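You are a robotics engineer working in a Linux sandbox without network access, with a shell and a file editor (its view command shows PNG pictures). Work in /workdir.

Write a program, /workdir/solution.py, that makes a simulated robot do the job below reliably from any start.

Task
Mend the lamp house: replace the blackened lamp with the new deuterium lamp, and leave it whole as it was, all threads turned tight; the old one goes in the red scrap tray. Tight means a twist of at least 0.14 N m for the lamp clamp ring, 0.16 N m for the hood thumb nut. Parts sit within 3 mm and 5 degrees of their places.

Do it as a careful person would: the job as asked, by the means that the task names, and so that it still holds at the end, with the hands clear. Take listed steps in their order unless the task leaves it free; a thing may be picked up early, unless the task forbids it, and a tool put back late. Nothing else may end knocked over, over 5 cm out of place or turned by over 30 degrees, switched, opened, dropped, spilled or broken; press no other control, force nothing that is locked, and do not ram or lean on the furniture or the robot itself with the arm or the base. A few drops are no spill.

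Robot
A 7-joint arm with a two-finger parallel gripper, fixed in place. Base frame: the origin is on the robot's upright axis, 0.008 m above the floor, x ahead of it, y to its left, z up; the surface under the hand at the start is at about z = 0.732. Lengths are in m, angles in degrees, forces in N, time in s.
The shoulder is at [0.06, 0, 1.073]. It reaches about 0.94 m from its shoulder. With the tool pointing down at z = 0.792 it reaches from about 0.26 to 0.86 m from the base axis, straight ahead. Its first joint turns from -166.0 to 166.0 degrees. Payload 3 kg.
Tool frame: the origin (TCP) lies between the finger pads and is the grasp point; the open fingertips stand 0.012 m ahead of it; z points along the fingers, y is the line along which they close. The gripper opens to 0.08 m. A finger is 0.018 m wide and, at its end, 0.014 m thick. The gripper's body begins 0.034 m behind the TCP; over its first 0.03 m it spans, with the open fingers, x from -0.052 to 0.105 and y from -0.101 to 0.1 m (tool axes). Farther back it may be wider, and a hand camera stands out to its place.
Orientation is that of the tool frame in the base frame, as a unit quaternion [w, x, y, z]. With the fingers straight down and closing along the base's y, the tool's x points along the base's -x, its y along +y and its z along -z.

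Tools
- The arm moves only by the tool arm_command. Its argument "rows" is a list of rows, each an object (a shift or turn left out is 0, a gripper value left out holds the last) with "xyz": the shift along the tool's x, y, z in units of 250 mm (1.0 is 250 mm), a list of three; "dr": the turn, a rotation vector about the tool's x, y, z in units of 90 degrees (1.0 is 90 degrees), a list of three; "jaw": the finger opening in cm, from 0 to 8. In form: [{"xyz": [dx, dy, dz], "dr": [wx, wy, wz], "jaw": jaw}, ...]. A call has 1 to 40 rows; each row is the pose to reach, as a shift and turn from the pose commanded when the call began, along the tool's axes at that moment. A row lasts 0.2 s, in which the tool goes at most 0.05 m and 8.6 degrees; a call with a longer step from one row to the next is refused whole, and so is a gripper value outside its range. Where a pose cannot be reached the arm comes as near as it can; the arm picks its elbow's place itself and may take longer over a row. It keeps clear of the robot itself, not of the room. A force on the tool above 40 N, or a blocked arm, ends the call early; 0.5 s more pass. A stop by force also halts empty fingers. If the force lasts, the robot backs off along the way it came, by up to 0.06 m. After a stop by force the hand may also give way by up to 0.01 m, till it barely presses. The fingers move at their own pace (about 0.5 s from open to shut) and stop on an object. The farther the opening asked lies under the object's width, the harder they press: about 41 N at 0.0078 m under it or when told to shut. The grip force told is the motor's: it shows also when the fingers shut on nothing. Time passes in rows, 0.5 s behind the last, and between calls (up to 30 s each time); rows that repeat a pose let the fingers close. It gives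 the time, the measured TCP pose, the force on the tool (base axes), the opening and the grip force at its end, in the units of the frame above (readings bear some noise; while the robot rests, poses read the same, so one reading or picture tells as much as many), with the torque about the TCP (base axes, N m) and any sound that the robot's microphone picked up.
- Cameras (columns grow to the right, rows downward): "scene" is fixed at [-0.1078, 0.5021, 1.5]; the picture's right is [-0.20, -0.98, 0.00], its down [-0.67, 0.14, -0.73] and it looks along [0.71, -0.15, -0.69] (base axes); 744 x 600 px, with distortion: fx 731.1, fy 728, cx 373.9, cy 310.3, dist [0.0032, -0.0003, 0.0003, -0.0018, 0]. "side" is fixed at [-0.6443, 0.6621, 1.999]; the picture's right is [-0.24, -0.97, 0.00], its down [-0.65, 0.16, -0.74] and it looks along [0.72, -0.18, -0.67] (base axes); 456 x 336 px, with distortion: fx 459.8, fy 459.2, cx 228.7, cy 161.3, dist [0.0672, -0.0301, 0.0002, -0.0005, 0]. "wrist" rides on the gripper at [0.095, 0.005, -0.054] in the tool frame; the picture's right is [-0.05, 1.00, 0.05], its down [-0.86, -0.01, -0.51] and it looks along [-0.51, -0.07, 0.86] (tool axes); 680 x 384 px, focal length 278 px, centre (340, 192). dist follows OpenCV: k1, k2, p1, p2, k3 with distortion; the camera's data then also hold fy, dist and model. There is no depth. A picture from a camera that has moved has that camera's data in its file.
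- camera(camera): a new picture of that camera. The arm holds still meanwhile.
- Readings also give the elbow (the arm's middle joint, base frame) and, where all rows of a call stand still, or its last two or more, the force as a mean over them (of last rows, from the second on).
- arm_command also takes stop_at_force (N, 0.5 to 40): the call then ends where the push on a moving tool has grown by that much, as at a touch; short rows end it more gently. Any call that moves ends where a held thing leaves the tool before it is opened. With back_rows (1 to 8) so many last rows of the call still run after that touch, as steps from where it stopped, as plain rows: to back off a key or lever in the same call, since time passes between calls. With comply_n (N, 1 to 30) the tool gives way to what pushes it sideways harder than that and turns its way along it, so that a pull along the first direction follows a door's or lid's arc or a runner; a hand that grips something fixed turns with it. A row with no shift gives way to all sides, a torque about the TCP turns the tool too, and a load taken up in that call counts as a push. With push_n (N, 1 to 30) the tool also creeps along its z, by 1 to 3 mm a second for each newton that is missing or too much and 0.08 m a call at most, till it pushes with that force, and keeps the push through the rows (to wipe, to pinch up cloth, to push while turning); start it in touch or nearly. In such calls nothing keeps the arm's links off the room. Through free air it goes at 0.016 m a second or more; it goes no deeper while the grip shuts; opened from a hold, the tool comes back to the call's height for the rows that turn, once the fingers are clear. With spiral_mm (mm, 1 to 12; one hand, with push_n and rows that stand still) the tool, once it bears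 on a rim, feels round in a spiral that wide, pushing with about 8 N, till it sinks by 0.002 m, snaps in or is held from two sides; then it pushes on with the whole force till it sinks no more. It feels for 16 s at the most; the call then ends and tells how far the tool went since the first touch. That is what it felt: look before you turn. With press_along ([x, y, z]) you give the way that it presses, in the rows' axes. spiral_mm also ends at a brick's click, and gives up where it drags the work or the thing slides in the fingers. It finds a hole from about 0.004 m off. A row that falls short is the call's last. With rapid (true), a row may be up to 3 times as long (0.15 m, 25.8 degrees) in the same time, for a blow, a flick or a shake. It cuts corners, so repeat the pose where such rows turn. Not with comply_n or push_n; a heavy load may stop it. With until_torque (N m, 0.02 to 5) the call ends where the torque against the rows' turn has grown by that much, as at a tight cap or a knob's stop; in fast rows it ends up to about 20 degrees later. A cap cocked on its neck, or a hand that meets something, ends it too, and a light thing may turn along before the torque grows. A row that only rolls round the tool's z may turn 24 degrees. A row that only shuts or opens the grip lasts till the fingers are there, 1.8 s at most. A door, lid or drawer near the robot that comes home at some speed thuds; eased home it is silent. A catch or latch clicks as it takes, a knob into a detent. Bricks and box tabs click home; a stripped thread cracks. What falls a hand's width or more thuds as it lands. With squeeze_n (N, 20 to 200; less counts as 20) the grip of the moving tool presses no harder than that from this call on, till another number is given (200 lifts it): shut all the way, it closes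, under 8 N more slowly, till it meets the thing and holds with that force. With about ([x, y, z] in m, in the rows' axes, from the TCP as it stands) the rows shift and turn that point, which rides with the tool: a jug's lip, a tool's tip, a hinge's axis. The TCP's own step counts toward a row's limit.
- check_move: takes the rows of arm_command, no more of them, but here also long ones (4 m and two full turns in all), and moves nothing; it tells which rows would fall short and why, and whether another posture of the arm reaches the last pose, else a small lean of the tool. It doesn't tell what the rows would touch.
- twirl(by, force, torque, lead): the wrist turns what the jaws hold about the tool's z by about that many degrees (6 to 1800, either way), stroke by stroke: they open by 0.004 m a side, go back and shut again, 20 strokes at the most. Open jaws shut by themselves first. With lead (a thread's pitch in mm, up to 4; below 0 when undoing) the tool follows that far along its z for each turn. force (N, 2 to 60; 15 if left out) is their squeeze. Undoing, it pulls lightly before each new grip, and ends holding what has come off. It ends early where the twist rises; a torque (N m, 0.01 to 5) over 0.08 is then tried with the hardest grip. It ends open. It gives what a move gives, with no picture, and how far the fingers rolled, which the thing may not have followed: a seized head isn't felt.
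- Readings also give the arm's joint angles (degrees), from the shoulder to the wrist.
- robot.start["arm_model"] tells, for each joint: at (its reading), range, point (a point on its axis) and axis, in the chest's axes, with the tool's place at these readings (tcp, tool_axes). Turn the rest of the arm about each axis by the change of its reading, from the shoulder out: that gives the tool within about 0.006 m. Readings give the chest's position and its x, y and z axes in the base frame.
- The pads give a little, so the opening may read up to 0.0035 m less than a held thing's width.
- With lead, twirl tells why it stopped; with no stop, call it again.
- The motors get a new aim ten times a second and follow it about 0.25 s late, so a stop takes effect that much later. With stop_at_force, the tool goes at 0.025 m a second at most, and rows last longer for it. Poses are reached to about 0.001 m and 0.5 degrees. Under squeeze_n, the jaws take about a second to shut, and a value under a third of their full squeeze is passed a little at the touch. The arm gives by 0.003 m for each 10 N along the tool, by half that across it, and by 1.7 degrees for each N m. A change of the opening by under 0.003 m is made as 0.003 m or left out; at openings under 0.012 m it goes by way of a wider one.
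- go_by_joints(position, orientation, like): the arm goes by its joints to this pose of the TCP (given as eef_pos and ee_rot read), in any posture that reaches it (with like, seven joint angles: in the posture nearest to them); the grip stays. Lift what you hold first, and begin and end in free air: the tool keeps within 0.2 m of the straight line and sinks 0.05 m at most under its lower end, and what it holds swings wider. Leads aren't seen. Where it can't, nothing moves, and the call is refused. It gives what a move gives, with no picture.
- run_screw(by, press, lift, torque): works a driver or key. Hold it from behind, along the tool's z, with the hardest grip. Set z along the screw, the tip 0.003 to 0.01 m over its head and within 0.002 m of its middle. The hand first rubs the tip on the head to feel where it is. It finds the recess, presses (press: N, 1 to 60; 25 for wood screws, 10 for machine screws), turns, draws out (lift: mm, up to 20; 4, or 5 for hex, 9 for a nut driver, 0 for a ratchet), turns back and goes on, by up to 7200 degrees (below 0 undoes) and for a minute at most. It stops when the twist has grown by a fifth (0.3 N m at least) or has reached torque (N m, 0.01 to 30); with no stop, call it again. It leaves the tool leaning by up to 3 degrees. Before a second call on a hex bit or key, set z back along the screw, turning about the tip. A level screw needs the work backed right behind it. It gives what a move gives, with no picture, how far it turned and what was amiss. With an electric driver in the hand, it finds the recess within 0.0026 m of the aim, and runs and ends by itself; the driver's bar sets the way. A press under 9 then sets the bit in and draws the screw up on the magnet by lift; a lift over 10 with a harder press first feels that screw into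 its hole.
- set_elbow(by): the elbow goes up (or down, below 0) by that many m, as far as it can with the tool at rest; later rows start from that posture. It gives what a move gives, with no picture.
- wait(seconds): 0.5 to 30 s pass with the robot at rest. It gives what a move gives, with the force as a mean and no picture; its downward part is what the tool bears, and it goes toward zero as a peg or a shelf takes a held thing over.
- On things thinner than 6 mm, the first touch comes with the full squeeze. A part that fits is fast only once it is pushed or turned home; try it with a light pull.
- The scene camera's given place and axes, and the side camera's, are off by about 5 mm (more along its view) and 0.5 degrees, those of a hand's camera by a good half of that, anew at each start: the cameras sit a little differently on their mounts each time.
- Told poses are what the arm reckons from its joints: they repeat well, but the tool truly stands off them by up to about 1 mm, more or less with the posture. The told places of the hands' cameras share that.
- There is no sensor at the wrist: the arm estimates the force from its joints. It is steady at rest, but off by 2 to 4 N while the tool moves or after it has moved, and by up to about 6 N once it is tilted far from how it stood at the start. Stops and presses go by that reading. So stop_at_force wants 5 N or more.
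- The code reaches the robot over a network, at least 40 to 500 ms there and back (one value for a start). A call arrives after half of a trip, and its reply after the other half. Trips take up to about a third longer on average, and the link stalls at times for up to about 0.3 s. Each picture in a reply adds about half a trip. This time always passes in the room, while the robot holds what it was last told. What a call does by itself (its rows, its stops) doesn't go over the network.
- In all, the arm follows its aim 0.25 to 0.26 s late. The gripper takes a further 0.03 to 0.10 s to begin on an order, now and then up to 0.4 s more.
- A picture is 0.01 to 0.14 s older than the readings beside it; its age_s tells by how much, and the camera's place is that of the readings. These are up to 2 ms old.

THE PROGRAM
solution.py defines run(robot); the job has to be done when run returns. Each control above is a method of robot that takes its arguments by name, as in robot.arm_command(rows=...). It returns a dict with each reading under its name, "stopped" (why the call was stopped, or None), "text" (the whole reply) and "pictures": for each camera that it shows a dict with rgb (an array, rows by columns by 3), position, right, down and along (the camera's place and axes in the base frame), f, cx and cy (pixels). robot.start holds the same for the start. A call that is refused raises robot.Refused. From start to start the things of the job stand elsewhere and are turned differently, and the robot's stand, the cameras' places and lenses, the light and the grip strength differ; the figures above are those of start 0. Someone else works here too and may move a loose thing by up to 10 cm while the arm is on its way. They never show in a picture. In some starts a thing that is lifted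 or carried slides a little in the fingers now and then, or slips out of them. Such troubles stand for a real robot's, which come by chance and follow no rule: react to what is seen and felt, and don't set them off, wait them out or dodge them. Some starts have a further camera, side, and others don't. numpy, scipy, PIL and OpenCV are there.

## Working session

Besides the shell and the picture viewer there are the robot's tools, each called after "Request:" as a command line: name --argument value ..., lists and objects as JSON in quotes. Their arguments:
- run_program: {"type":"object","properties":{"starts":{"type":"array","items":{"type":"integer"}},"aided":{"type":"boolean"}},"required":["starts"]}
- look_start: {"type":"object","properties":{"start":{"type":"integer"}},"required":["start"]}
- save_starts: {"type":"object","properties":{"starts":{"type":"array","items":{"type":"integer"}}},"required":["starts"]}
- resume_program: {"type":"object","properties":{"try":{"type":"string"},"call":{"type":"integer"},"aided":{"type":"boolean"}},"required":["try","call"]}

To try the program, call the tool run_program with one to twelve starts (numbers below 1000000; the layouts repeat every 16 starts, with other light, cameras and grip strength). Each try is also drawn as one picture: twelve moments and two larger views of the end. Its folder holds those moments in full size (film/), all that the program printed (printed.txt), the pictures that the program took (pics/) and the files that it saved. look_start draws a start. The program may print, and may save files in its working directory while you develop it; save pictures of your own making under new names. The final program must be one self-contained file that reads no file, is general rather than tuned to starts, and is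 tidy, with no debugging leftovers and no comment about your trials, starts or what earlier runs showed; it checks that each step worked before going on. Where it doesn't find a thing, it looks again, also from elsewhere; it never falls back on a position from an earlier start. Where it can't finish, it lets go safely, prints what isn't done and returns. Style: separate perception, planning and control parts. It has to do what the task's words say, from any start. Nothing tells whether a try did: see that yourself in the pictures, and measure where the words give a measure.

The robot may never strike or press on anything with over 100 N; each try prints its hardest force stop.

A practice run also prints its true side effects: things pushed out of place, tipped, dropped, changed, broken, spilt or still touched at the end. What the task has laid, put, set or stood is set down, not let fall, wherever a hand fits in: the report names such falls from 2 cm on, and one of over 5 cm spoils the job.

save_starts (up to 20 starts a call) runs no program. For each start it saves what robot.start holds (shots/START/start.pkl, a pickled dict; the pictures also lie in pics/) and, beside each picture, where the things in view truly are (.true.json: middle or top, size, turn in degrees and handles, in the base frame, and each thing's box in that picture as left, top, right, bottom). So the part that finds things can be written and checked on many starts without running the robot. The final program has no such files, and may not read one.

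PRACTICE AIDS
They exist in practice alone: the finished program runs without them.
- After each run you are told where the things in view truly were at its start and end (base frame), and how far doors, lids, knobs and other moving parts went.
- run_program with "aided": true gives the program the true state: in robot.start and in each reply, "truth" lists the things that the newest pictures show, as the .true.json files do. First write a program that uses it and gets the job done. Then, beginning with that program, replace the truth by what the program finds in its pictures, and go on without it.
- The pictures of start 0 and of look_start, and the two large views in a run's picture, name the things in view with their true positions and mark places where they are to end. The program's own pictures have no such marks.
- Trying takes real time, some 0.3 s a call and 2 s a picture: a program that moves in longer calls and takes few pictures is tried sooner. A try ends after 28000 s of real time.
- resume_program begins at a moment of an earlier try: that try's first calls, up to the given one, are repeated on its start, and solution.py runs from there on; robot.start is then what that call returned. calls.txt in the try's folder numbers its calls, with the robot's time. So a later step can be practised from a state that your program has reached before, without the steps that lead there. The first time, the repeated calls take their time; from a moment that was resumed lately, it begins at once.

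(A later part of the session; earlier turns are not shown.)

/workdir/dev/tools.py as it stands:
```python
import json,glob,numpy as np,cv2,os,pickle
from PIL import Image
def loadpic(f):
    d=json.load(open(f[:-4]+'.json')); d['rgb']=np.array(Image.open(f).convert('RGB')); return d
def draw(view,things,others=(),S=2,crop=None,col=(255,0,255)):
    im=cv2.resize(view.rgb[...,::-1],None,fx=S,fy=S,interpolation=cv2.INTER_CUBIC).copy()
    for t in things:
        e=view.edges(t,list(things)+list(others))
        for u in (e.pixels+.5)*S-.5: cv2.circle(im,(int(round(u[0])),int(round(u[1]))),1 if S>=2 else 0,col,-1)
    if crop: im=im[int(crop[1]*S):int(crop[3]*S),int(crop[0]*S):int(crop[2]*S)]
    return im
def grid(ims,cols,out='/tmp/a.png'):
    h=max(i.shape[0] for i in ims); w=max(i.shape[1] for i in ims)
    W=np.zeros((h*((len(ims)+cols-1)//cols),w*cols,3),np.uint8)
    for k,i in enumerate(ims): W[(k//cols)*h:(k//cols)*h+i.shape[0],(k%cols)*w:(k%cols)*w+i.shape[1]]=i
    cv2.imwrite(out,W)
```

```bash
cd /workdir && cat dev/p4_plan.py dev/p5_control.py
```

```text
# =============================================================================
# Planning
# =============================================================================

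DOWN = np.diag([-1.0, 1.0, -1.0])
SPINS = (-98, 210)
ARM_LENGTH, WRIST_OFFSET, TOOL_LENGTH = 0.7194, 0.088, 0.207
KNUCKLE = Shape([Cylinder(0.065, -0.06, 0.06)], grain=0.05)
MARGINS = {"base": 0.0025, "leaflet": 0.015, "holder": 0.005, "tray": 0.003}
FREE = 0.015


def azimuth(point):
    return heading(point - SHOULDER)


def tool_pose(point, spin, tilt=0.0):
    """The tool pointing down: spun against the way from the shoulder, and tilted about its closing line."""
    return Pose(point, turn("z", azimuth(point) + spin) @ DOWN @ turn("y", tilt))


def spin_for(point, closing):
    """The spin at which the fingers close along this direction."""
    return wrap(heading(closing) - 90 - azimuth(point) - np.mean(SPINS)) + np.mean(SPINS)


def spin_of(tool):
    return spin_for(tool.p, tool.R[:, 1])


def tilt_of(tool):
    return heading((-tool.R[2, 2], tool.R[2, 0]))


def lean_of(held):
    """The tilt of the tool at which the held thing is upright."""
    return heading((-held.pose.R[2, 2], held.pose.R[0, 2]))


def to_polar(tool):
    return np.array([azimuth(tool.p), outreach(tool.p), tool.p[2], spin_of(tool), tilt_of(tool)])


def from_polar(bearing, out, z, spin, tilt):
    return tool_pose(at_height(SHOULDER + turn("z", bearing)[:, 0] * out, z), spin, tilt)


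def knuckle(tool):
    """Where the wrist's middle joint lies, beside the tool's axis."""
    wrist = tool.p - TOOL_LENGTH * tool.R[:, 2]
    inward = -turn("z", azimuth(tool.p))[:, 0]
    aside = inward - (inward @ tool.R[:, 2]) * tool.R[:, 2]
    return wrist + WRIST_OFFSET * aside / length(aside)


def slack(tool):
    """How much farther the arm could stretch."""
    if not SPINS[0] <= spin_of(tool) <= SPINS[1] or outreach(tool.p) < 0.24:
        return -1.0
    return ARM_LENGTH - length(knuckle(tool) - SHOULDER)


def way_out(tool):
    """The direction in which an empty hand leaves a grasp: between upward and backward."""
    return (UP - tool.R[:, 2]) / length(UP - tool.R[:, 2])


def width_of(thing, tool):
    """The thing's width between the finger pads."""
    points = tool.local(thing.cloud)
    return np.ptp(points[(np.abs(points[:, 0]) < 0.009) & (np.abs(points[:, 2]) < 0.01), 1])


def opening_for(thing, tool):
    return min(0.08, width_of(thing, tool) + 0.014)


class Planner:
    """Chooses poses and paths at which the hand and its load are clear of what is known."""

    def __init__(self, sight, arm):
        self.sight, self.arm = sight, arm

    def clearance(self, tool, gap, held=None):
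        bodies = [hand_at(tool, gap), Thing("knuckle", KNUCKLE, Pose(knuckle(tool)))]
        if held:
            bodies.append(held.at(tool @ held.pose))
        free = min(body.bottom for body in bodies) - self.sight.level - 0.002
        for thing in self.sight.things.values():
            cloud = thing.cloud
            for body in bodies:
                low, high = body.shape.bounds
                local = body.nominal(cloud)
                near = cloud[np.all((local > low - 0.04) & (local < high + 0.04), axis=1)]
                if len(near):
                    free = min(free, body.distance(near).min() - MARGINS.get(thing.name, 0.001))
        return free

    def lifted(self, tool, gap, most):
        """The pose raised just enough to be clear, or None."""
        rise = 0.0
        while rise <= most:
            free = self.clearance(tool.shifted(rise * UP), gap)
            if free >= 0:
                return tool.shifted(rise * UP)
            rise += 0.0002 - free
        return None

    def hover(self, tool, gap, held=None, least=0.02):
        """The nearest pose over this one from which the hand can travel."""
        way = UP if held else way_out(tool)
        for rise in np.arange(least, 0.35, 0.005):
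            if self.clearance(tool.shifted(rise * way), gap, held) >= FREE:
                break
        return tool.shifted(rise * way)

    def route(self, goal, gap):
        """A path round the arm's axis that is drawn taut over whatever is in the way."""
        start, end = to_polar(self.arm.aim), to_polar(goal)
        change = np.abs(end - start)
        steps = int(max(length((goal.p - self.arm.aim.p)[:2]) / 0.02, (change[0] + change[3] + change[4]) / 8)) + 1
        stations = np.linspace(start, end, steps + 1)
        for station in stations[1:-1]:
            while (short := FREE - self.clearance(from_polar(*station), gap, self.arm.held)) > 0:
                station[2] += short + 0.008
        for i, j in itertools.combinations(range(steps + 1), 2):
            stations[i:j + 1, 2] = np.maximum(stations[i:j + 1, 2], np.linspace(stations[i, 2], stations[j, 2], j - i + 1))
        return [from_polar(*station) for station in stations[1:-1]] + [goal]

    def effort(self, tool):
        """How unwelcome a pose is, in degrees of tilt."""
        return (abs(tilt_of(tool)) + 0.02 * abs(spin_of(tool) - spin_of(self.arm.aim))
                + 3000 * max(0, 0.012 - slack(tool)))

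    # Taking

    def grasps(self, thing):
        """The tool poses that take the part, those nearest to its axis first."""
        part, axis = PARTS[thing.name], thing.pose.R[:, 2]
        grip = part.grip if axis[2] > 0.9 else min(part.grip, part.shape.height - 0.006)
        point = thing.pose.apply(UP * thing.scale * (part.shape.height - grip if axis[2] < -0.9 else grip))
        if part.shape is HOOD:
            closings = [next(line for line in thing.pose.R.T[1::-1] if abs(line[2]) < 0.75)]
        elif abs(axis[2]) > 0.95:
            closings = [turn("z", self.sight.things["base"].pose.yaw + yaw)[:, 0] for yaw in range(0, 180, 15)]
        else:
            closings = [np.cross(UP, axis)]
        tools = [tool_pose(point, spin_for(point, side * closing), tilt)
                 for closing in closings for side in (-1, 1) for tilt in range(-30, 61, 5)]
        tools = [tool for tool in tools if slack(tool) > -0.004]
        tools.sort(key=lambda tool: 2 * angle_between(-tool.R[:, 2], axis) + self.effort(tool))
        for _, alike in itertools.groupby(tools, key=lambda tool: round(tilt_of(tool))):
            rated = []
            for tool in alike:
                gap = opening_for(thing, tool)
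                if tool := self.lifted(tool, gap, 0.006):
                    rated.append((self.effort(tool) - 500 * self.elbow_room(tool, gap, thing), tool))
            yield from (tool for _, tool in sorted(rated, key=lambda pair: pair[0]))

    def elbow_room(self, tool, gap, thing):
        """How far the hand stays from the thing's neighbours, up to 2 cm."""
        hand = hand_at(tool, gap)
        cloud = np.vstack([other.cloud for other in self.sight.things.values() if other.name != thing.name])
        cloud = cloud[(cloud[:, 2] > hand.bottom) & (np.linalg.norm(cloud - tool.p, axis=1) < 0.17)]
        return hand.distance(cloud).min(initial=0.02)

    def grasp(self, thing, target=None):
        """A grasp with which the part can be put at the target, else the best there is, else None."""
        first = None
        for tool in self.grasps(thing):
            first = first or tool
            held = thing.at(tool.inverse() @ thing.pose)
            if target is None or self.placing(held, target):
                return tool
            if not self.fits_leaning(held):
                break
        return first

    # Putting

    @staticmethod
    def fits_leaning(held):
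        return held.name.endswith("lamp") or abs(lean_of(held)) < 8

    def can_put(self, tool, held):
        return slack(tool) > 0.003 and self.clearance(tool, opening_for(held, Pose())) >= 0

    def placing(self, held, target):
        """The tool pose that brings the held part to the target or to a pose that looks the same, or None."""
        if not self.fits_leaning(held):
            return None
        options = []
        for yaw in range(0, 360, held.shape.period or 10):
            tool = target @ Pose(R=turn("z", yaw)) @ held.pose.inverse()
            if self.can_put(tool, held):
                room = self.elbow_room(tool, opening_for(held, Pose()), held)
                turned = 50 if held.shape.period and yaw else 0
                wound = -0.03 * spin_of(tool) if PARTS[held.name].thread else 0
                options.append((self.effort(tool) - 500 * room + turned + wound, tool))
        return min(options, key=lambda pair: pair[0], default=(0, None))[1]

    def spots(self, held):
        """Free places on the table, the handiest first."""
        table = self.sight.table
        clouds = [(thing.cloud[::5, :2], thing.top - self.sight.level) for thing in self.sight.things.values()]
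        rated = []
        for spot in table[::3]:
            if 0.38 < outreach(spot) < 0.70:
                inland = np.sum(np.linalg.norm(table - spot, axis=1) < 0.13) / (np.pi * 6.5 ** 2)
                room = [(np.linalg.norm(cloud - spot[:2], axis=1).min() - held.radius, top) for cloud, top in clouds]
                if inland > 0.75 and min(room)[0] > 0.035:
                    crowding = sum(max(0, (0.11 if top > 0.04 else 0.08) - free) for free, top in room)
                    rated.append((length((spot - self.arm.pose.p)[:2]) + 4 * crowding + max(0, 0.97 - inland), spot))
        return [spot for _, spot in sorted(rated, key=lambda pair: pair[0])]

    def parking(self, held):
        """The tool pose that sets the held part on the table: upright if it can, else on its side."""
        lean, settles = lean_of(held), PARTS[held.name].settles
        spins = np.arange(-90, SPINS[1], 15)
        for spot, rest, off in itertools.product(self.spots(held)[:12:3], (0, 90, 180), np.linspace(0, settles, 6)):
            tilt = lean - np.sign(lean) * (rest + off)
            liked = spin_of(self.arm.aim) if rest == 0 else 180 if lean < 0 else 0
            for spin in sorted(spins, key=lambda spin: abs(spin - liked)) if abs(tilt) < 62 else ():
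                tool = held.resting(tool_pose(spot, spin, tilt).R @ held.pose.R, spot).pose @ held.pose.inverse()
                if slack(tool) > 0.02 and self.can_put(tool, held):
                    return tool
        return None

    # Threads and looks

    def sweep(self, point, gap, spin):
        """The range of spins round this one through which the hand can turn over the point."""
        def end(step):
            reached = spin
            while SPINS[0] <= reached + step <= SPINS[1] and self.clearance(tool_pose(point, reached + step), gap) >= 0:
                reached += step
            return reached
        return end(-2), end(2)

    def viewpoint(self, point, height, spin):
        """A pose from which the hand camera looks at the point."""
        tool = from_polar(azimuth(point), np.clip(outreach(point), 0.36, 0.76), self.sight.level + height, spin, 0)
        return self.hover(tool, 0.08, self.arm.held, least=0)

    def lookouts(self, near):
        """Poses that overlook the table, beginning over this point."""
        yield self.viewpoint(near, 0.25, 90)
        for bearing, out, spin in ((0, 0.45, 0), (25, 0.7, 180), (-25, 0.7, 180), (-45, 0.5, 90), (45, 0.5, 90)):
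            bearing = np.clip(azimuth(near) + bearing, -40, 120)
            yield self.viewpoint(SHOULDER + turn("z", bearing)[:, 0] * out, 0.33, spin)


# =============================================================================
# Control
# =============================================================================

TOUCH = 6
SNUG = 0.3


class Mishap(Exception):
    """A step went wrong in a way that another attempt may mend."""


def between(start, goal, step, angle=8.0):
    """Poses on the straight way to the goal, no farther apart than the step and the angle."""
    shift, spin = goal.p - start.p, to_rotvec(start.R.T @ goal.R)
    n = int(max(length(shift) / step, length(spin) / angle)) + 1
    return [Pose(start.p + shift * i / n, start.R @ from_rotvec(spin * i / n)) for i in range(1, n + 1)]


class Arm:
    """The arm and its gripper: `pose` as measured, `aim` as commanded, and the part `held`, in the tool frame."""

    def __init__(self, robot):
        self.robot = robot
        self.held = None
        self.read(robot.start)
        self.aim = self.pose

    def read(self, reply):
        self.pose = Pose(reply["eef_pos"], Rotation.from_quat(np.roll(reply["ee_rot"], -1)).as_matrix())
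        self.gap, self.twist, self.stopped = reply["finger_gap"], reply["moment"][2], reply.get("stopped")

    @property
    def load(self):
        return self.held.at(self.pose @ self.held.pose)

    def send(self, steps, **options):
        """Go through these tool poses; a number among them is an opening for the fingers."""
        rows, goal, spin = [], self.aim, np.zeros(3)
        for step in steps:
            if isinstance(step, Pose):
                goal, short = step, to_rotvec(self.aim.R.T @ step.R)
                spin = min(short, short * (1 - 360 / max(length(short), 1e-6)), key=lambda way: length(way - spin))
            rows.append({"xyz": list(self.aim.local(goal.p) / 0.25), "dr": list(spin / 90)})
            if not isinstance(step, Pose):
                rows[-1]["jaw"] = 100 * step
        try:
            self.read(self.robot.arm_command(rows=rows, **options))
        except self.robot.Refused as refusal:
            raise Mishap(f"a move was refused ({refusal})") from None
        if self.stopped:
            self.aim = self.aim_at_stop(goal, spin)
        else:
            self.aim = goal if length(self.pose.p - goal.p) < 0.006 else self.pose
        if self.held and (self.gap < 0.008 or "held thing left" in (self.stopped or "")):
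            raise Mishap(f"the {self.held.name} slipped out of the fingers")

    def aim_at_stop(self, goal, spin):
        """The pose on the way to the goal that is as far along as the tool got."""
        shift, axis = goal.p - self.aim.p, spin / (length(spin) + 1e-6)
        return Pose(self.aim.p + shift * (shift @ (self.pose.p - self.aim.p)) / (shift @ shift + 1e-12),
                    self.aim.R @ from_rotvec(axis * (axis @ to_rotvec(self.aim.R.T @ self.pose.R))))

    def follow(self, path):
        """Travel through free air."""
        step, angle = (0.03, 8) if self.held else (0.045, 18)
        fine = [pose for a, b in zip([self.aim, *path], path) for pose in between(a, b, step / 4, angle / 4)]
        poses = [self.aim]
        for pose, following in zip(fine, fine[1:]):
            if len(between(poses[-1], following, step, angle)) > 1:
                poses.append(pose)
        poses = poses[1:] + [path[-1]] * 2
        for first in range(0, len(poses), 40):
            self.send(poses[first:first + 40], rapid=not self.held)
            if self.stopped:
                raise Mishap(f"the arm was {self.stopped}")
        if length(self.pose.p - path[-1].p) > 0.006:
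            raise Mishap("the arm fell short of its pose")
        self.aim = between(self.aim, self.pose, length(self.pose.p - self.aim.p) / 2.5 + 1e-9)[0]

    def ease(self, goal, step=0.004, expected=None):
        """Go there gently, and tell whether something is in the way. An unexpected touch is tried twice."""
        for _ in range(5):
            before = self.pose.p
            poses = between(self.aim, goal, step, 2)
            self.send(poses[:40], stop_at_force=TOUCH)
            if not self.stopped and len(poses) <= 40:
                return False
            if self.stopped and (length(self.pose.p - before) < 0.001
                                 or expected and length(self.pose.p - expected.p) < 0.002):
                break
        return True

    def land(self, goal):
        """Lower the tool until it bears on something; how far over the goal that was."""
        if self.aim.p[2] - goal.p[2] < 0.012 or not self.ease(goal.shifted(0.006 * UP), 0.003):
            self.ease(goal.shifted(-0.008 * UP), 0.0015, expected=goal)
        return self.pose.p[2] - goal.p[2]

    def open(self, gap):
        self.held = None
        self.send([gap])

    def shut(self, squeeze):
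        self.send([0.0, self.aim], squeeze_n=squeeze)

    def shift(self, by):
        self.send(between(self.aim, self.aim.shifted(by), 0.01))


class Strokes:
    """Turns a part on its upright thread, stroke by stroke, between two spins of the hand."""

    def __init__(self, arm, thread, point, lowest, spins, gap):
        self.arm, self.thread, self.point, self.lowest, self.gap = arm, thread, np.array(point), lowest, gap
        self.low, self.high = spins

    def arc(self, start, end, step, follow=False):
        """Poses from one spin to another. With `follow`, they climb with the thread."""
        spins = np.linspace(start, end, int(abs(end - start) / step) + 2)[1:]
        return [tool_pose(self.climbed((spin - start) * follow), spin) for spin in spins]

    def climbed(self, degrees):
        return at_height(self.point, max(self.lowest, self.point[2] + degrees / 360 * self.thread.pitch))

    def regrip(self, spin):
        """The steps that take hold again at this spin."""
        way = self.arc(spin_of(self.arm.aim), spin, 23)
        return [self.gap, *way, way[-1], 0.0]

    def turn_to(self, spin, step, **options):
        """Turn the part; by how much that was."""
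        start = spin_of(self.arm.aim)
        self.arm.send(self.arc(start, spin, step, follow=True), rapid=step > 8, **options)
        turned = spin_of(self.arm.aim) - start
        self.point = self.climbed(turned)
        return abs(turned)

    def comes_off(self, before=()):
        """After these steps, pull lightly and tell whether the part came along."""
        poses = [step for step in before if isinstance(step, Pose)] or [self.arm.aim]
        self.arm.send([*before, *[poses[-1].shifted(0.0035 * UP)] * 2], rapid=True)
        return self.arm.pose.p[2] - poses[-1].p[2] > 0.0024

    def undo(self):
        for _ in range(int(1.6 * 0.006 / self.thread.pitch * 360 / (self.high - self.low))):
            stroke = [tool_pose(self.point, spin_of(self.arm.aim)), *self.regrip(self.low),
                      *self.arc(self.low, self.high, 23, follow=True)]
            self.point = self.climbed(self.high - self.low)
            if self.comes_off(stroke):
                return
        raise Mishap("the thread does not come undone")

    def tighten(self, free_turn):
        """Run the part down until the twist shows that it is tight; how far it was turned."""
        turned, steps, idle, felt = 0.0, 0, [], []
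        while turned < free_turn + 900:
            spin = spin_of(self.arm.aim)
            if spin < self.low + 3 or not idle:
                self.arm.send(self.regrip(self.high), rapid=True)
                idle.append(self.arm.twist)
            elif steps:
                turned += self.turn_to(spin - 3, 4)
                steps -= 1
                felt.append(self.arm.twist - np.median(idle))
                if len(felt) > 2 and np.mean(felt[-2:]) > self.thread.tight + 0.13:
                    return turned
            else:
                hurry = turned + spin - self.low < free_turn - 180
                turned += self.turn_to(self.low, 23 if hurry else 8, until_torque=SNUG)
                if self.arm.stopped:
                    steps, felt = 14, []
                else:
                    idle.append(self.arm.twist)
        raise Mishap("the thread does not come tight")
```

```bash
cd /workdir && cat dev/p6_job.py dev/debug.py dev/build.py dev/lib.py
```

```text
# =============================================================================
# The job
# =============================================================================

ATTEMPTS = 6


class Job:
    def __init__(self, robot):
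        self.arm = Arm(robot)
        self.sight = Sight(robot, self.arm)
        self.plan = Planner(self.sight, self.arm)

    def steps(self):
        covers = ["left nut", "right nut", "hood", "heat shield", "clamp ring"]
        return [("find the lamp house, the tray and the new lamp", self.survey),
                *[(f"take off the {name}", partial(self.take_off, name)) for name in covers],
                ("put the old lamp in the scrap tray", self.scrap),
                *[(f"fit the {name}", partial(self.put_on, name)) for name in ["new lamp", *covers[::-1]]],
                ("check the result", self.check)]

    def run(self):
        steps = self.steps()
        while steps and self.attempt(steps[0][1], ATTEMPTS):
            steps.pop(0)
        self.attempt(self.stand_clear, 3)
        print("Not done: " + "; ".join(text for text, _ in steps) if steps else "The lamp house is mended.")

    def attempt(self, step, times):
        for _ in range(times):
            try:
                self.free_hand()
                step()
                return True
            except Mishap as mishap:
                print(f"Trouble: {mishap}.")
        return False

    # Moving and looking

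    def travel(self, goal):
        self.arm.follow(self.plan.route(goal, self.arm.gap))

    def rise(self):
        """Draw the hand and its load out into free air."""
        arm = self.arm
        goal = self.plan.hover(arm.aim, arm.gap, arm.held, least=0)
        if length(goal.p - arm.aim.p) > 0 and arm.ease(goal):
            raise Mishap("the hand is caught on its way up")

    def look_from(self, tool):
        self.travel(tool)
        return self.sight.picture()

    def pictures_round(self, near):
        for tool in self.plan.lookouts(near):
            yield self.look_from(tool)
            yield self.sight.picture("scene")

    def stand_clear(self):
        bearing, out, _, spin, _ = to_polar(self.arm.aim)
        self.travel(from_polar(bearing, min(out, 0.45), self.sight.level + 0.3, spin, 0))

    def survey(self):
        sight = self.sight
        sight.things.clear()
        overview = sight.picture("scene")
        for view in itertools.chain([overview], self.pictures_round(self.arm.pose.p)):
            if house := sight.find_house(view):
                break
        else:
            raise Mishap("the lamp house is nowhere to be seen")
        sight.level = house.pose.p[2]
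        sight.note(house)
        sight.find_leaflet(view)
        views = [self.look_from(self.plan.viewpoint(house.pose.p, height, spin))
                 for height, spin in ((0.27, 0), (0.19, -85), (0.19, 5), (0.19, 95), (0.19, 185))]
        if sight.measure_house(views, house) < SEEN:
            raise Mishap("the lamp house does not look as it should")
        self.feel_height()
        sight.align_scene(overview)
        sight.find_leaflet(overview)
        for name, shape in (("tray", TRAY), ("holder", HOLDER), ("new lamp", NEW_LAMP)):
            thing = Thing(name, shape, house.pose, sight.things["base"].scale)
            if finds := sight.finds(overview, thing):
                sight.note(finds[0][1])
            elif name != "holder":
                sight.lose(thing)
        sight.map_table([overview, *views])
        self.find_lost()

    def feel_height(self):
        """Touch the hood with the fingertips on either side of a nut, to learn the true height."""
        nut, hood = self.sight.things["left nut"], self.sight.things["hood"]
        point = at_height(nut.pose.p, self.sight.level + HOOD_TOP * hood.scale + 0.012)
        tool = tool_pose(point, min((spin_for(point, side * hood.pose.R[:, 1]) for side in (-1, 1)),
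                                    key=lambda spin: abs(spin - np.mean(SPINS))))
        self.arm.open(0.038)
        self.travel(tool.shifted(0.04 * UP))
        self.arm.ease(tool.shifted(0.012 * UP))
        if not self.arm.ease(tool.shifted(-0.014 * UP), 0.0015) or abs(self.arm.pose.p[2] - point[2]) > 0.011:
            raise Mishap("the hood is not felt where it is seen")
        rise = self.arm.pose.p[2] - point[2]
        self.arm.shift(0.04 * UP)
        self.sight.correct_height(rise)

    def find_lost(self):
        for thing in list(self.sight.lost.values()):
            self.sight.note(self.look_for(thing))

    def look_for(self, thing):
        """Search the table, and then what stands on it, from one place after another."""
        sight, tried = self.sight, []
        for view in self.pictures_round(thing.middle):
            for guess in sight.guesses(view, thing):
                if all(length(guess.middle - place) > 0.01 for place in tried):
                    tried.append(guess.middle)
                    if found := self.inspect(guess):
                        return found
        raise Mishap(f"the {thing.name} is nowhere to be seen")

    def inspect(self, guess):
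        """Look at a place closely from two sides; the thing that is there, or None."""
        spin = np.clip(spin_of(self.arm.aim), SPINS[0], SPINS[1])
        height = guess.top - self.sight.level + 0.05
        return self.sight.identify([self.look_from(self.plan.viewpoint(guess.middle, height, spin))
                                    for spin in (spin, spin + (100 if spin < 90 else -100))], guess)

    def approach(self, name, choose):
        """Hover over a thing until it is seen where it is taken to be; the tool pose chosen for it."""
        sight, arm = self.sight, self.arm
        for _ in range(5):
            self.find_lost()
            thing = sight.things[name]
            if not (tool := choose(thing)):
                raise Mishap(f"there is no room for the hand at the {name}")
            gap = arm.gap if arm.held else 0.08
            view = self.look_from(self.plan.hover(tool, gap, arm.held, least=0.035))
            sight.check(view, name)
            sight.refresh(view)
            if name in sight.things and (better := choose(sight.things[name])):
                if length(better.p - tool.p) < 0.004 and length(to_rotvec(better.R.T @ tool.R)) < 6:
                    return better
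        raise Mishap(f"the {name} is not seen clearly")

    # Taking and putting

    def take_hold(self, name, target=None):
        sight, arm = self.sight, self.arm
        tool = self.approach(name, lambda thing: self.plan.grasp(thing, target))
        thing = sight.things[name]
        arm.send([Pose(tool.p + (arm.aim.p - tool.p) @ way_out(tool) * way_out(tool), tool.R), opening_for(thing, tool)])
        if arm.ease(tool) and length(arm.pose.p - tool.p) > 0.002:
            raise Mishap(f"something is in the way of the fingers at the {name}")
        arm.shut(PARTS[name].squeeze)
        if abs(arm.gap - width_of(thing, tool)) > 0.005:
            raise Mishap(f"the fingers have not caught the {name}")
        return thing

    def pick(self, name, target=None):
        """Take the part, off its thread if it is on one, and lift it clear."""
        sight, arm = self.sight, self.arm
        thing = self.take_hold(name, target)
        if PARTS[name].thread and sight.in_house(thing):
            self.strokes(thing).undo()
            top = sight.level + PARTS[name].thread.top * thing.scale + 0.0035
            thing = thing.at(Pose(at_height(thing.pose.p, top), thing.pose.R))
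        grip = arm.pose.inverse() @ thing.pose
        arm.held = thing.at(grip.shifted((0, -grip.p[1], 0)))
        del sight.things[name]
        self.rise()
        self.check_grip(sight.picture())

    def check_grip(self, view):
        """See how the part lies in the fingers; whether that is as it was known."""
        held = self.arm.held
        found = self.sight.in_fingers(view, held)
        self.arm.held = found or held
        return not found or length(found.pose.p - held.pose.p) < 0.002 and abs(lean_of(found) - lean_of(held)) < 3

    def fetch(self, name, target):
        """Get the part into the hand, in a grasp with which it can be put at the target."""
        for _ in range(5):
            self.pick(name, target())
            if self.plan.placing(self.arm.held, target()):
                return
            self.park()
        raise Mishap(f"the {name} cannot be turned the right way")

    def let_go(self):
        sight, arm = self.sight, self.arm
        sight.note(arm.load)
        arm.open(opening_for(arm.held, Pose()))
        self.rise()
        arm.open(0.08)

    def park(self):
        """Set the held part down at a free place on the table."""
        sight, arm = self.sight, self.arm
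        for _ in range(3):
            if not (tool := self.plan.parking(arm.held)):
                raise Mishap(f"there is no place for the {arm.held.name}")
            view = self.look_from(self.plan.hover(tool, arm.gap, arm.held))
            sight.refresh(view)
            if self.check_grip(view) and self.plan.clearance(tool.shifted(0.003 * UP), arm.gap, arm.held) >= 0:
                break
        if abs(arm.land(tool)) > 0.007:
            raise Mishap(f"the {arm.held.name} does not come to rest on the table")
        self.let_go()

    def free_hand(self):
        """Leave the hand empty and in free air, whatever it was doing."""
        arm = self.arm
        if arm.held:
            arm.held, load = None, arm.load
            arm.shut(PARTS[load.name].squeeze)
            if arm.gap < 0.008:
                self.sight.lose(load)
            else:
                arm.held = load.at(arm.pose.inverse() @ load.pose)
                self.rise()
                self.park()
        if arm.gap < 0.075:
            arm.open(min(0.08, arm.gap + 0.012))
            self.rise()
            arm.open(0.08)

    def strokes(self, part):
        """Prepare to turn the part, which the fingers hold on its thread."""
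        arm = self.arm
        seat = self.sight.seated(part.name).pose.p
        gap, spin = arm.gap + 0.009, spin_of(arm.aim)
        lowest = self.plan.lifted(tool_pose(seat + PARTS[part.name].grip * part.scale * UP, spin), gap, 0.008)
        if not lowest:
            raise Mishap(f"there is no room to turn the {part.name}")
        return Strokes(arm, PARTS[part.name].thread, at_height(seat, max(arm.aim.p[2], lowest.p[2])), lowest.p[2],
                       self.plan.sweep(lowest.p, gap, spin), gap)

    def entry(self, name):
        """Where the part comes to rest when it is lowered into the house."""
        part, thread = self.sight.seated(name), PARTS[name].thread
        return Pose(at_height(part.pose.p, self.sight.level + thread.top * part.scale), part.pose.R) if thread else part.pose

    def insert(self, name):
        """Lower the held part into its seat or onto its thread, feeling round if it does not go at once."""
        arm = self.arm
        tool = self.carry_to("base", lambda: self.entry(name))
        rings = [turn("z", yaw)[:, 0] * radius for radius in (0.0012, 0.0024) for yaw in range(0, 360, 60)]
        for offset in [np.zeros(3), *rings]:
            goal = tool.shifted(offset)
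            arm.send([Pose(at_height(goal.p, arm.aim.p[2]), goal.R)] * 2)
            if abs(arm.land(goal)) < 0.0022 and (not PARTS[name].thread or self.catches()):
                return
            arm.shift(0.004 * UP)
        raise Mishap(f"the {name} does not go home")

    def catches(self):
        """Give the held part a first turn about its own axis; whether the thread then holds it."""
        arm = self.arm
        start, axis = arm.aim, Pose(arm.load.pose.p)
        strokes = self.strokes(arm.load)
        way = [axis @ Pose(R=turn("z", -angle)) @ axis.inverse() @ start
               for angle in np.linspace(0, min(90, spin_of(start) - strokes.low), 8)]
        loose = strokes.comes_off(way)
        arm.send([pose.shifted(0.0035 * UP) for pose in way[::-1]] if loose else way[-1:], rapid=True)
        return not loose

    def carry_to(self, name, target):
        """Bring the held part over the named thing; the tool pose that puts it at the target."""
        return self.approach(name, lambda _: self.plan.placing(self.arm.held, target()))

    # The steps

    def take_off(self, name):
        self.pick(name)
        self.park()

    def in_tray(self):
        return self.sight.things["tray"].pose.shifted(TRAY_FLOOR * UP)

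    def scrap(self):
        self.find_lost()
        self.fetch("old lamp", self.in_tray)
        if abs(self.arm.land(self.carry_to("tray", self.in_tray))) > 0.006:
            raise Mishap("the old lamp does not come to rest in the tray")
        self.let_go()

    def put_on(self, name):
        sight, arm, thread = self.sight, self.arm, PARTS[name].thread
        self.find_lost()
        if not sight.in_house(sight.things[name]):
            self.fetch(name, lambda: self.entry(name))
            self.insert(name)
            part = arm.load
        elif thread:
            part = self.take_hold(name)
        if thread:
            arm.held = None
            sight.note(sight.seated(name))
            self.strokes(part).tighten((part.pose.p[2] - sight.seated(name).pose.p[2]) / thread.pitch * 360)
            self.free_hand()
        elif arm.held:
            self.let_go()
        sight.check(self.look_from(self.plan.hover(arm.aim, 0.08, least=0.01)), name)
        if name in sight.lost or not sight.in_house(sight.things[name]):
            raise Mishap(f"the {name} is not seen in its seat")

    def check(self):
        pass


def run(robot):
    Job(robot).run()


# ---------------------------------------------------------------- development only
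import pickle, time, base64, traceback
def _f(v, n=1): return '[' + ' '.join(f'{a:.{n}f}' for a in v) + ']'
_L = {'n': 0, 'clock': 0, 'job': None}
_logf = open('log.txt', 'w')
def _log(*a): print(f"[{_L['n']} t={_L['clock']:.0f}]", *a, file=_logf, flush=True)
def _d(t):
    if isinstance(t, Thing): return f"{t.name}@{_f(t.pose.p * 1e3)} yaw={t.pose.yaw:.1f} tilt={t.pose.tilt:.1f}"
    if isinstance(t, Pose): return f"{_f(t.p * 1e3)} spin={spin_of(t):.0f} tilt={tilt_of(t):.0f}"
    if isinstance(t, (list, tuple)): return '(' + ', '.join(_d(x) for x in t[:4]) + ')'
    if isinstance(t, float): return f"{t:.4f}"
    return '' if isinstance(t, View) or callable(t) else str(t)
def _trace(cls, *names):
    for n in names:
        def w(self, *a, _o=getattr(cls, n), _n=n, **k):
            t = time.process_time()
            try: r = _o(self, *a, **k)
            except Mishap as m:
                _log(' ', _n, *map(_d, a), 'MISHAP', m); raise
            _log(' ', _n, *map(_d, a), '->', _d(r), f'cpu={time.process_time() - t:.1f}'); return r
        setattr(cls, n, w)
_read = Arm.read
def _read2(self, r):
    _read(self, r); _L['clock'] = r['clock']; _L['reply'] = r; _L['n'] += 1
Arm.read = _read2
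_send = Arm.send
def _send2(self, steps, **o):
    try: _send(self, steps, **o)
    finally:
        r = _L['reply']
        _log('    .', len(steps), {k: v for k, v in o.items() if k != 'rapid'} or '', _d(self.pose), 'e=' + _f((self.pose.p - self.aim.p) * 1e3), 'F=' + _f(r['wrist_force']), f"Mz={self.twist} gap={self.gap * 1e3:.1f} g={r['grip_force']}", (self.stopped or '')[:70], _f(r['joint angles'], 0) if abs(tilt_of(self.pose)) > 5 else '')
Arm.send = _send2
_pic = Sight.picture
def _pic2(self, camera='wrist'):
    v = _pic(self, camera); _L['n'] += 1
    _log('    PIC', camera, _f(self.arm.pose.local(v.told.p) * 1e3) if camera == 'wrist' else ''); return v
Sight.picture = _pic2
_bf = best_fit
def best_fit(views, guesses, freedom, others, **o):
    guesses = list(guesses); r = _bf(views, guesses, freedom, others, **o); who = traceback.extract_stack(limit=2)[0].name
    if r[1] is not None and who != 'finds': _log('     fit', who, f'{r[0]:.2f}', r[1].name, 'd=' + _f((r[1].pose.p - guesses[0].pose.p) * 1e3), _f(to_rotvec(r[1].pose.R @ guesses[0].pose.R.T)))
    return r
_trace(Job, 'take_hold', 'park', 'insert', 'catches', 'look_for', 'inspect', 'approach', 'pick')
_trace(Arm, 'land'); _trace(Strokes, 'undo', 'tighten'); _trace(Planner, 'grasp', 'parking', 'sweep')
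_trace(Sight, 'finds', 'in_fingers', 'measure_house', 'correct_height', 'lose', 'find_house')
SHAPES = {k: v for k, v in list(globals().items()) if isinstance(v, Shape)}
def _pack(t): return (t.name, [k for k, v in SHAPES.items() if v is t.shape][0], t.pose.p.tolist(), t.pose.R.tolist(), float(t.scale))
def _unpack(t): return Thing(t[0], SHAPES[t[1]], Pose(t[2], t[3]), t[4])
_steps = Job.steps
def _steps2(self):
    S = self.sight; first = 0
    if STATE:
        d = pickle.loads(base64.b64decode(STATE)); first = d['i']; _L['n'] = d['n']
        S.mounts = {k: np.array(v) for k, v in d['mounts'].items()}; S.level = d['level']; S.table = np.array(d['table']); self.arm.aim = Pose(*d['aim'])
        for t in d['things']: S.note(_unpack(t))
    else: _L['n'] = 0
    seen = set()
    def wrap_step(i, text, fn):
        def g():
            _log('STEP', i, text)
            if i not in seen:
                seen.add(i); print(f"{i}@{_L['n']}/{_L['clock']:.0f}s", end=' ')
                pickle.dump(dict(i=i, n=_L['n'], mounts={k: v.tolist() for k, v in S.mounts.items()}, level=float(S.level), table=np.round(S.table, 5).tolist(), aim=(self.arm.aim.p.tolist(), self.arm.aim.R.tolist()), things=[_pack(t) for t in S.things.values()]), open(f'state{i}.pkl', 'wb'))
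                if i == 1: _log('mount', _f(S.mounts['wrist'][:3] * 1e3), _f(S.mounts['wrist'][3:], 2), S.level, S.things['base'].scale, *map(_d, S.things.values()))
                HOOK(self, i)
            fn()
        return text, g
    return [wrap_step(i, *s) for i, s in enumerate(_steps(self))][first:LAST]
Job.steps = _steps2
def HOOK(job, i): pass
# build.py final | build.py dev [last=N] [state=runs/X/stateN.pkl] [hook=file]
import sys,glob,base64,pickle
o=dict(a.split('=') for a in sys.argv[2:])
s=''.join(open(f).read() for f in sorted(glob.glob('/workdir/dev/p[0-9]_*.py')))
if sys.argv[1]=='dev':
    st=open(o['state'],'rb').read() if 'state' in o else None
    if st: print('resume at call',pickle.loads(st)['n'])
    s+=open('/workdir/dev/debug.py').read()+f"LAST = {o.get('last')}\nSTATE = {st and base64.b64encode(st)!r}\n"
    if 'hook' in o: s+=open(o['hook']).read()
open('/workdir/solution.py','w').write(s); compile(s,'solution.py','exec'); print(s.count('\n'),'lines')
import sys,time; sys.path.insert(0,'/workdir/dev')
from tools import *; from summ import truth
for _f in sorted(glob.glob('/workdir/dev/p[0-9]_*.py')): exec(compile(open(_f).read(),_f,'exec'))
SHOTS=sorted(map(int,os.listdir('/workdir/shots')))
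def start(s): return pickle.load(open(f'/workdir/shots/{s}/start.pkl','rb'))
def f(v,n=1): return '['+' '.join(f'{a:.{n}f}' for a in v)+']'
```

```bash
cd /workdir && cat dev/tools.py dev/summ.py dev/mont.py && ls runs/015_start6 runs/015_start6/pics | head -80 && grep -n "in_fingers\|PIC\|STEP" runs/015_start6/log.txt | cut -c1-200 | head -60
```

```text
import json,glob,numpy as np,cv2,os,pickle
from PIL import Image
def loadpic(f):
    d=json.load(open(f[:-4]+'.json')); d['rgb']=np.array(Image.open(f).convert('RGB')); return d
def draw(view,things,others=(),S=2,crop=None,col=(255,0,255)):
    im=cv2.resize(view.rgb[...,::-1],None,fx=S,fy=S,interpolation=cv2.INTER_CUBIC).copy()
    for t in things:
        e=view.edges(t,list(things)+list(others))
        for u in (e.pixels+.5)*S-.5: cv2.circle(im,(int(round(u[0])),int(round(u[1]))),1 if S>=2 else 0,col,-1)
    if crop: im=im[int(crop[1]*S):int(crop[3]*S),int(crop[0]*S):int(crop[2]*S)]
    return im
def grid(ims,cols,out='/tmp/a.png'):
    h=max(i.shape[0] for i in ims); w=max(i.shape[1] for i in ims)
    W=np.zeros((h*((len(ims)+cols-1)//cols),w*cols,3),np.uint8)
    for k,i in enumerate(ims): W[(k//cols)*h:(k//cols)*h+i.shape[0],(k%cols)*w:(k%cols)*w+i.shape[1]]=i
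    cv2.imwrite(out,W)
import json,pickle,numpy as np,os,sys
def truth(s):
    seen={}
    for c in ['scene','side','wrist']:
        try: t=json.load(open(f'/workdir/shots/{s}/pics/000_{c}.true.json'))
        except: continue
        for th in t['things']:
            th.pop('box',None)
            L=seen.setdefault(th['name'],[])
            if th not in L: L.append(th)
    return seen
if __name__=='__main__':
  for s in sorted(map(int,os.listdir('shots')),key=lambda s:(s%16,s)):
    if len(sys.argv)>1 and s<int(sys.argv[1]): continue
    d=pickle.load(open(f'shots/{s}/start.pkl','rb'))
    T=truth(s)
    l=T.get('new deuterium lamp',[{}])[0]; h=T['lamp hood'][0]; t=[x for x in T['red scrap tray'] if 'top' in x][0]
    print(s%16,s,len(d['pictures']),'lamp',l.get('centre'),l.get('tilt'),l.get('yaw'),'hood',h['centre'],h['yaw'],h['size'][0],'tray',t['top'],t['yaw'])
import sys
from PIL import Image, ImageDraw
# usage: mont.py out cols scale files...
out,cols,scale=sys.argv[1],int(sys.argv[2]),float(sys.argv[3]); fs=sys.argv[4:]
ims=[]
for f in fs:
    crop=None
    if ':' in f: f,c=f.split(':'); crop=tuple(map(int,c.split(',')))
    im=Image.open(f).convert('RGB')
    if crop: im=im.crop(crop)
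    im=im.resize((int(im.width*scale),int(im.height*scale)),Image.LANCZOS)
    ImageDraw.Draw(im).text((3,3),'/'.join(f.split('/')[-3:]).replace('pics/',''),fill=(255,255,0))
    ims.append(im)
w=max(i.width for i in ims); h=max(i.height for i in ims)
W=Image.new('RGB',(w*cols,h*((len(ims)+cols-1)//cols)))
for k,i in enumerate(ims): W.paste(i,((k%cols)*w,(k//cols)*h))
W.save(out)
runs/015_start6:
calls.txt
film
film.png
log.txt
pics
printed.txt
solution.py
state0.pkl
state1.pkl
state2.pkl

runs/015_start6/pics:
000_scene.json
000_scene.png
000_side.json
000_side.png
000_wrist.json
000_wrist.png
001_scene.json
001_scene.png
004_wrist.json
004_wrist.png
006_wrist.json
006_wrist.png
009_wrist.json
009_wrist.png
011_wrist.json
011_wrist.png
014_wrist.json
014_wrist.png
023_wrist.json
023_wrist.png
028_wrist.json
028_wrist.png
050_wrist.json
050_wrist.png
052_wrist.json
052_wrist.png
055_wrist.json
055_wrist.png
065_wrist.json
065_wrist.png
080_wrist.json
080_wrist.png
082_wrist.json
082_wrist.png
084_wrist.json
084_wrist.png
091_wrist.json
091_wrist.png
098_wrist.json
098_wrist.png
105_wrist.json
105_wrist.png
111_wrist.json
111_wrist.png
118_wrist.json
118_wrist.png
125_wrist.json
125_wrist.png
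132_wrist.json
132_wrist.png
138_wrist.json
138_wrist.png
1:[0 t=0] STEP 0 find the lamp house, the tray and the new lamp
2:[1 t=0]     PIC scene 
7:[3 t=8]     PIC wrist [88.5 -1.1 -50.4]
9:[5 t=10]     PIC wrist [88.3 -1.2 -50.5]
11:[7 t=13]     PIC wrist [88.7 -0.7 -50.4]
13:[9 t=16]     PIC wrist [88.2 -0.7 -50.1]
15:[11 t=18]     PIC wrist [88.5 -0.7 -50.3]
24:[18 t=32]     PIC wrist [87.8 -1.4 -50.6]
33:[20 t=40] STEP 1 take off the left nut
37:[22 t=41]     PIC wrist [88.7 -1.2 -50.5]
57:[35 t=112]     PIC wrist [88.7 -1.3 -50.2]
58:[35 t=112]      fit in_fingers 0.67 left nut d=[-0.5 -0.8 0.9] [-1.1 0.5 0.0]
59:[35 t=112]      fit in_fingers 0.66 left nut d=[0.4 1.1 0.3] [8.3 -3.7 0.0]
60:[35 t=112]   in_fingers  left nut@[0.5 0.0 16.3] yaw=102.2 tilt=179.8 -> left nut@[-0.5 -0.1 15.4] yaw=102.2 tilt=178.9 cpu=0.2
64:[37 t=116]     PIC wrist [88.4 -0.8 -50.6]
65:[37 t=116]      fit in_fingers 0.75 left nut d=[0.5 -0.0 0.6] [-0.4 0.5 -0.0]
66:[37 t=116]      fit in_fingers 0.84 left nut d=[-7.8 -7.6 -6.2] [1.8 -1.8 -0.0]
67:[37 t=116]   in_fingers  left nut@[-0.5 -0.1 15.4] yaw=102.2 tilt=178.9 -> left nut@[-14.1 0.0 21.1] yaw=102.1 tilt=171.5 cpu=0.2
70:[39 t=118]     PIC wrist [88.5 -1.2 -50.4]
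71:[39 t=118]      fit in_fingers 0.76 left nut d=[0.8 0.9 0.0] [0.8 -0.9 0.0]
72:[39 t=118]      fit in_fingers 0.77 left nut d=[3.8 3.7 -1.6] [6.8 -7.2 -0.0]
73:[39 t=118]   in_fingers  left nut@[-14.1 0.0 21.1] yaw=102.1 tilt=171.5 -> left nut@[-12.9 -0.1 21.3] yaw=102.1 tilt=172.8 cpu=0.2
82:[45 t=129] STEP 2 take off the right nut
85:[47 t=131]     PIC wrist [88.2 -0.9 -50.7]
103:[58 t=187]     PIC wrist [88.4 -1.4 -50.8]
104:[58 t=187]      fit in_fingers 0.70 right nut d=[-0.2 -0.1 1.1] [-1.2 0.8 0.0]
105:[58 t=187]      fit in_fingers 0.86 right nut d=[-6.7 -10.2 -6.0] [0.8 -0.6 0.0]
106:[58 t=187]   in_fingers  right nut@[0.1 0.0 16.7] yaw=92.2 tilt=179.8 -> right nut@[-15.0 0.2 22.5] yaw=92.2 tilt=170.8 cpu=0.2
110:[60 t=190]     PIC wrist [88.8 -0.9 -50.6]
111:[60 t=190]      fit in_fingers 0.76 right nut d=[-0.4 -0.3 -1.2] [0.0 0.0 -0.0]
112:[60 t=190]      fit in_fingers 0.78 right nut d=[3.6 2.1 -2.7] [4.7 -7.4 -0.1]
113:[60 t=190]   in_fingers  right nut@[-15.0 0.2 22.5] yaw=92.2 tilt=170.8 -> right nut@[-15.7 0.2 23.7] yaw=92.2 tilt=170.8 cpu=0.2
116:[62 t=192]     PIC wrist [88.3 -1.2 -50.3]
117:[62 t=192]      fit in_fingers 0.77 right nut d=[-0.5 -0.4 -0.6] [-0.1 0.1 -0.0]
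118:[62 t=192]      fit in_fingers 0.78 right nut d=[4.4 2.9 -1.9] [5.6 -8.9 -0.1]
119:[62 t=192]   in_fingers  right nut@[-15.7 0.2 23.7] yaw=92.2 tilt=170.8 -> right nut@[-16.5 0.2 24.2] yaw=92.2 tilt=170.7 cpu=0.2
128:[68 t=202]     PIC wrist [88.6 -1.3 -50.8]
129:[68 t=202]      fit in_fingers 0.79 right nut d=[0.0 -0.0 0.3] [-0.1 0.1 -0.0]
130:[68 t=202]      fit in_fingers 0.81 right nut d=[4.1 2.5 -1.8] [5.0 -8.0 -0.0]
131:[68 t=202]   in_fingers  right nut@[-16.5 0.2 24.2] yaw=92.2 tilt=170.7 -> right nut@[-16.4 0.3 23.8] yaw=92.2 tilt=170.6 cpu=0.2
140:[74 t=212]     PIC wrist [88.3 -1.0 -50.3]
141:[74 t=212]      fit in_fingers 0.75 right nut d=[-0.1 -0.1 -0.4] [-0.2 0.2 0.0]
142:[74 t=212]      fit in_fingers 0.77 right nut d=[4.0 2.6 -1.8] [4.2 -6.7 -0.0]
143:[74 t=212]   in_fingers  right nut@[-16.4 0.3 23.7] yaw=92.2 tilt=170.6 -> right nut@[-16.6 0.3 24.1] yaw=92.2 tilt=170.3 cpu=0.2
152:[80 t=223]     PIC wrist [88.3 -1.0 -50.4]
153:[80 t=223]      fit in_fingers 0.76 right nut d=[-0.0 -0.0 -0.0] [-0.0 0.1 -0.0]
154:[80 t=223]      fit in_fingers 0.77 right nut d=[4.1 2.7 -1.5] [4.3 -6.8 -0.0]
155:[80 t=223]   in_fingers  right nut@[-16.6 0.3 24.0] yaw=92.2 tilt=170.3 -> right nut@[-16.6 0.3 24.1] yaw=92.2 tilt=170.2 cpu=0.2
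164:[86 t=233]     PIC wrist [88.4 -0.7 -50.6]
165:[86 t=233]      fit in_fingers 0.76 right nut d=[-0.3 -0.2 0.3] [-0.2 0.2 0.0]
166:[86 t=233]      fit in_fingers 0.78 right nut d=[4.0 2.5 -1.3] [4.6 -7.3 -0.0]
167:[86 t=233]   in_fingers  right nut@[-16.4 0.2 24.1] yaw=92.1 tilt=170.2 -> right nut@[-16.7 0.2 23.7] yaw=92.1 tilt=170.0 cpu=0.2
176:[92 t=243]     PIC wrist [88.4 -1.1 -50.5]
177:[92 t=243]      fit in_fingers 0.76 right nut d=[0.1 0.1 -0.2] [-0.1 0.2 0.0]
178:[92 t=243]      fit in_fingers 0.78 right nut d=[3.2 2.0 -3.3] [4.7 -7.7 -0.0]
179:[92 t=243]   in_fingers  right nut@[-16.6 0.1 23.7] yaw=92.0 tilt=170.0 -> right nut@[-16.5 0.1 24.0] yaw=92.0 tilt=169.7 cpu=0.2
188:[98 t=253]     PIC wrist [88.5 -0.9 -50.5]
189:[98 t=253]      fit in_fingers 0.75 right nut d=[0.1 -0.1 0.0] [0.0 -0.0 -0.0]
190:[98 t=253]      fit in_fingers 0.77 right nut d=[4.3 2.6 -1.6] [4.7 -7.6 -0.0]
191:[98 t=253]   in_fingers  right nut@[-16.5 0.1 23.9] yaw=92.0 tilt=169.7 -> right nut@[-16.4 0.2 23.9] yaw=92.0 tilt=169.8 cpu=0.2
```

View /workdir/start0/pics/000_scene.png

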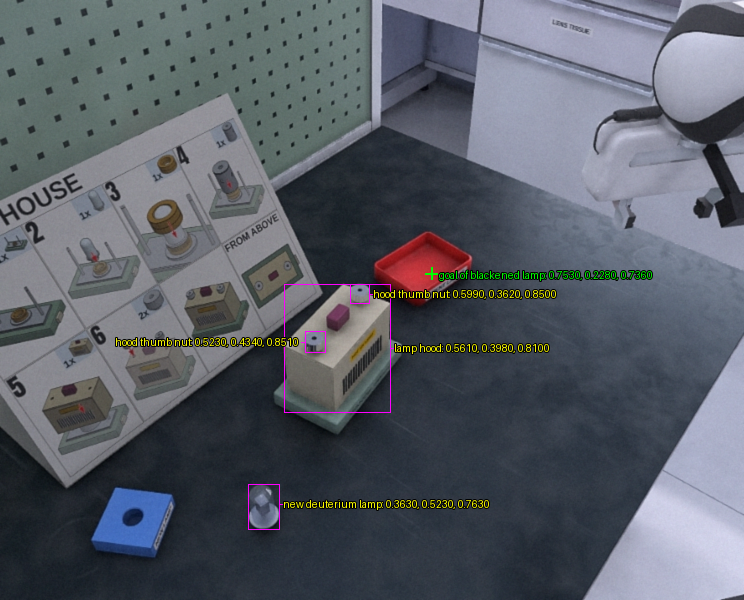

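```bash
cd /workdir && python3 dev/mont.py /tmp/a.png 2 3 runs/015_start6/pics/050_wrist.png:240,220,480,384 runs/015_start6/pics/052_wrist.png:240,220,480,384 runs/015_start6/pics/080_wrist.png:240,220,480,384 runs/015_start6/pics/084_wrist.png:240,220,480,384; cat runs/015_start6/pics/052_wrist.json; sed -n 30,42p runs/015_start6/calls.txt | cut -c1-300
```

```text
{"position": [0.5282, 0.2764, 0.8246], "right": [0.665, -0.7459, 0.038], "down": [-0.6656, -0.5688, 0.4832], "along": [-0.3388, -0.3466, -0.8747], "f": 257.5, "cx": 340.0, "cy": 192.0, "age_s": 0.044}30 86.4 s arm_command
31 94.2 s arm_command
32 102.2 s arm_command
33 110.0 s arm_command
34 112.0 s arm_command
35 112.3 s camera
36 115.6 s arm_command
37 115.9 s camera
38 117.6 s arm_command
39 117.9 s camera
40 120.0 s arm_command
41 122.8 s arm_command
42 124.3 s arm_command
```

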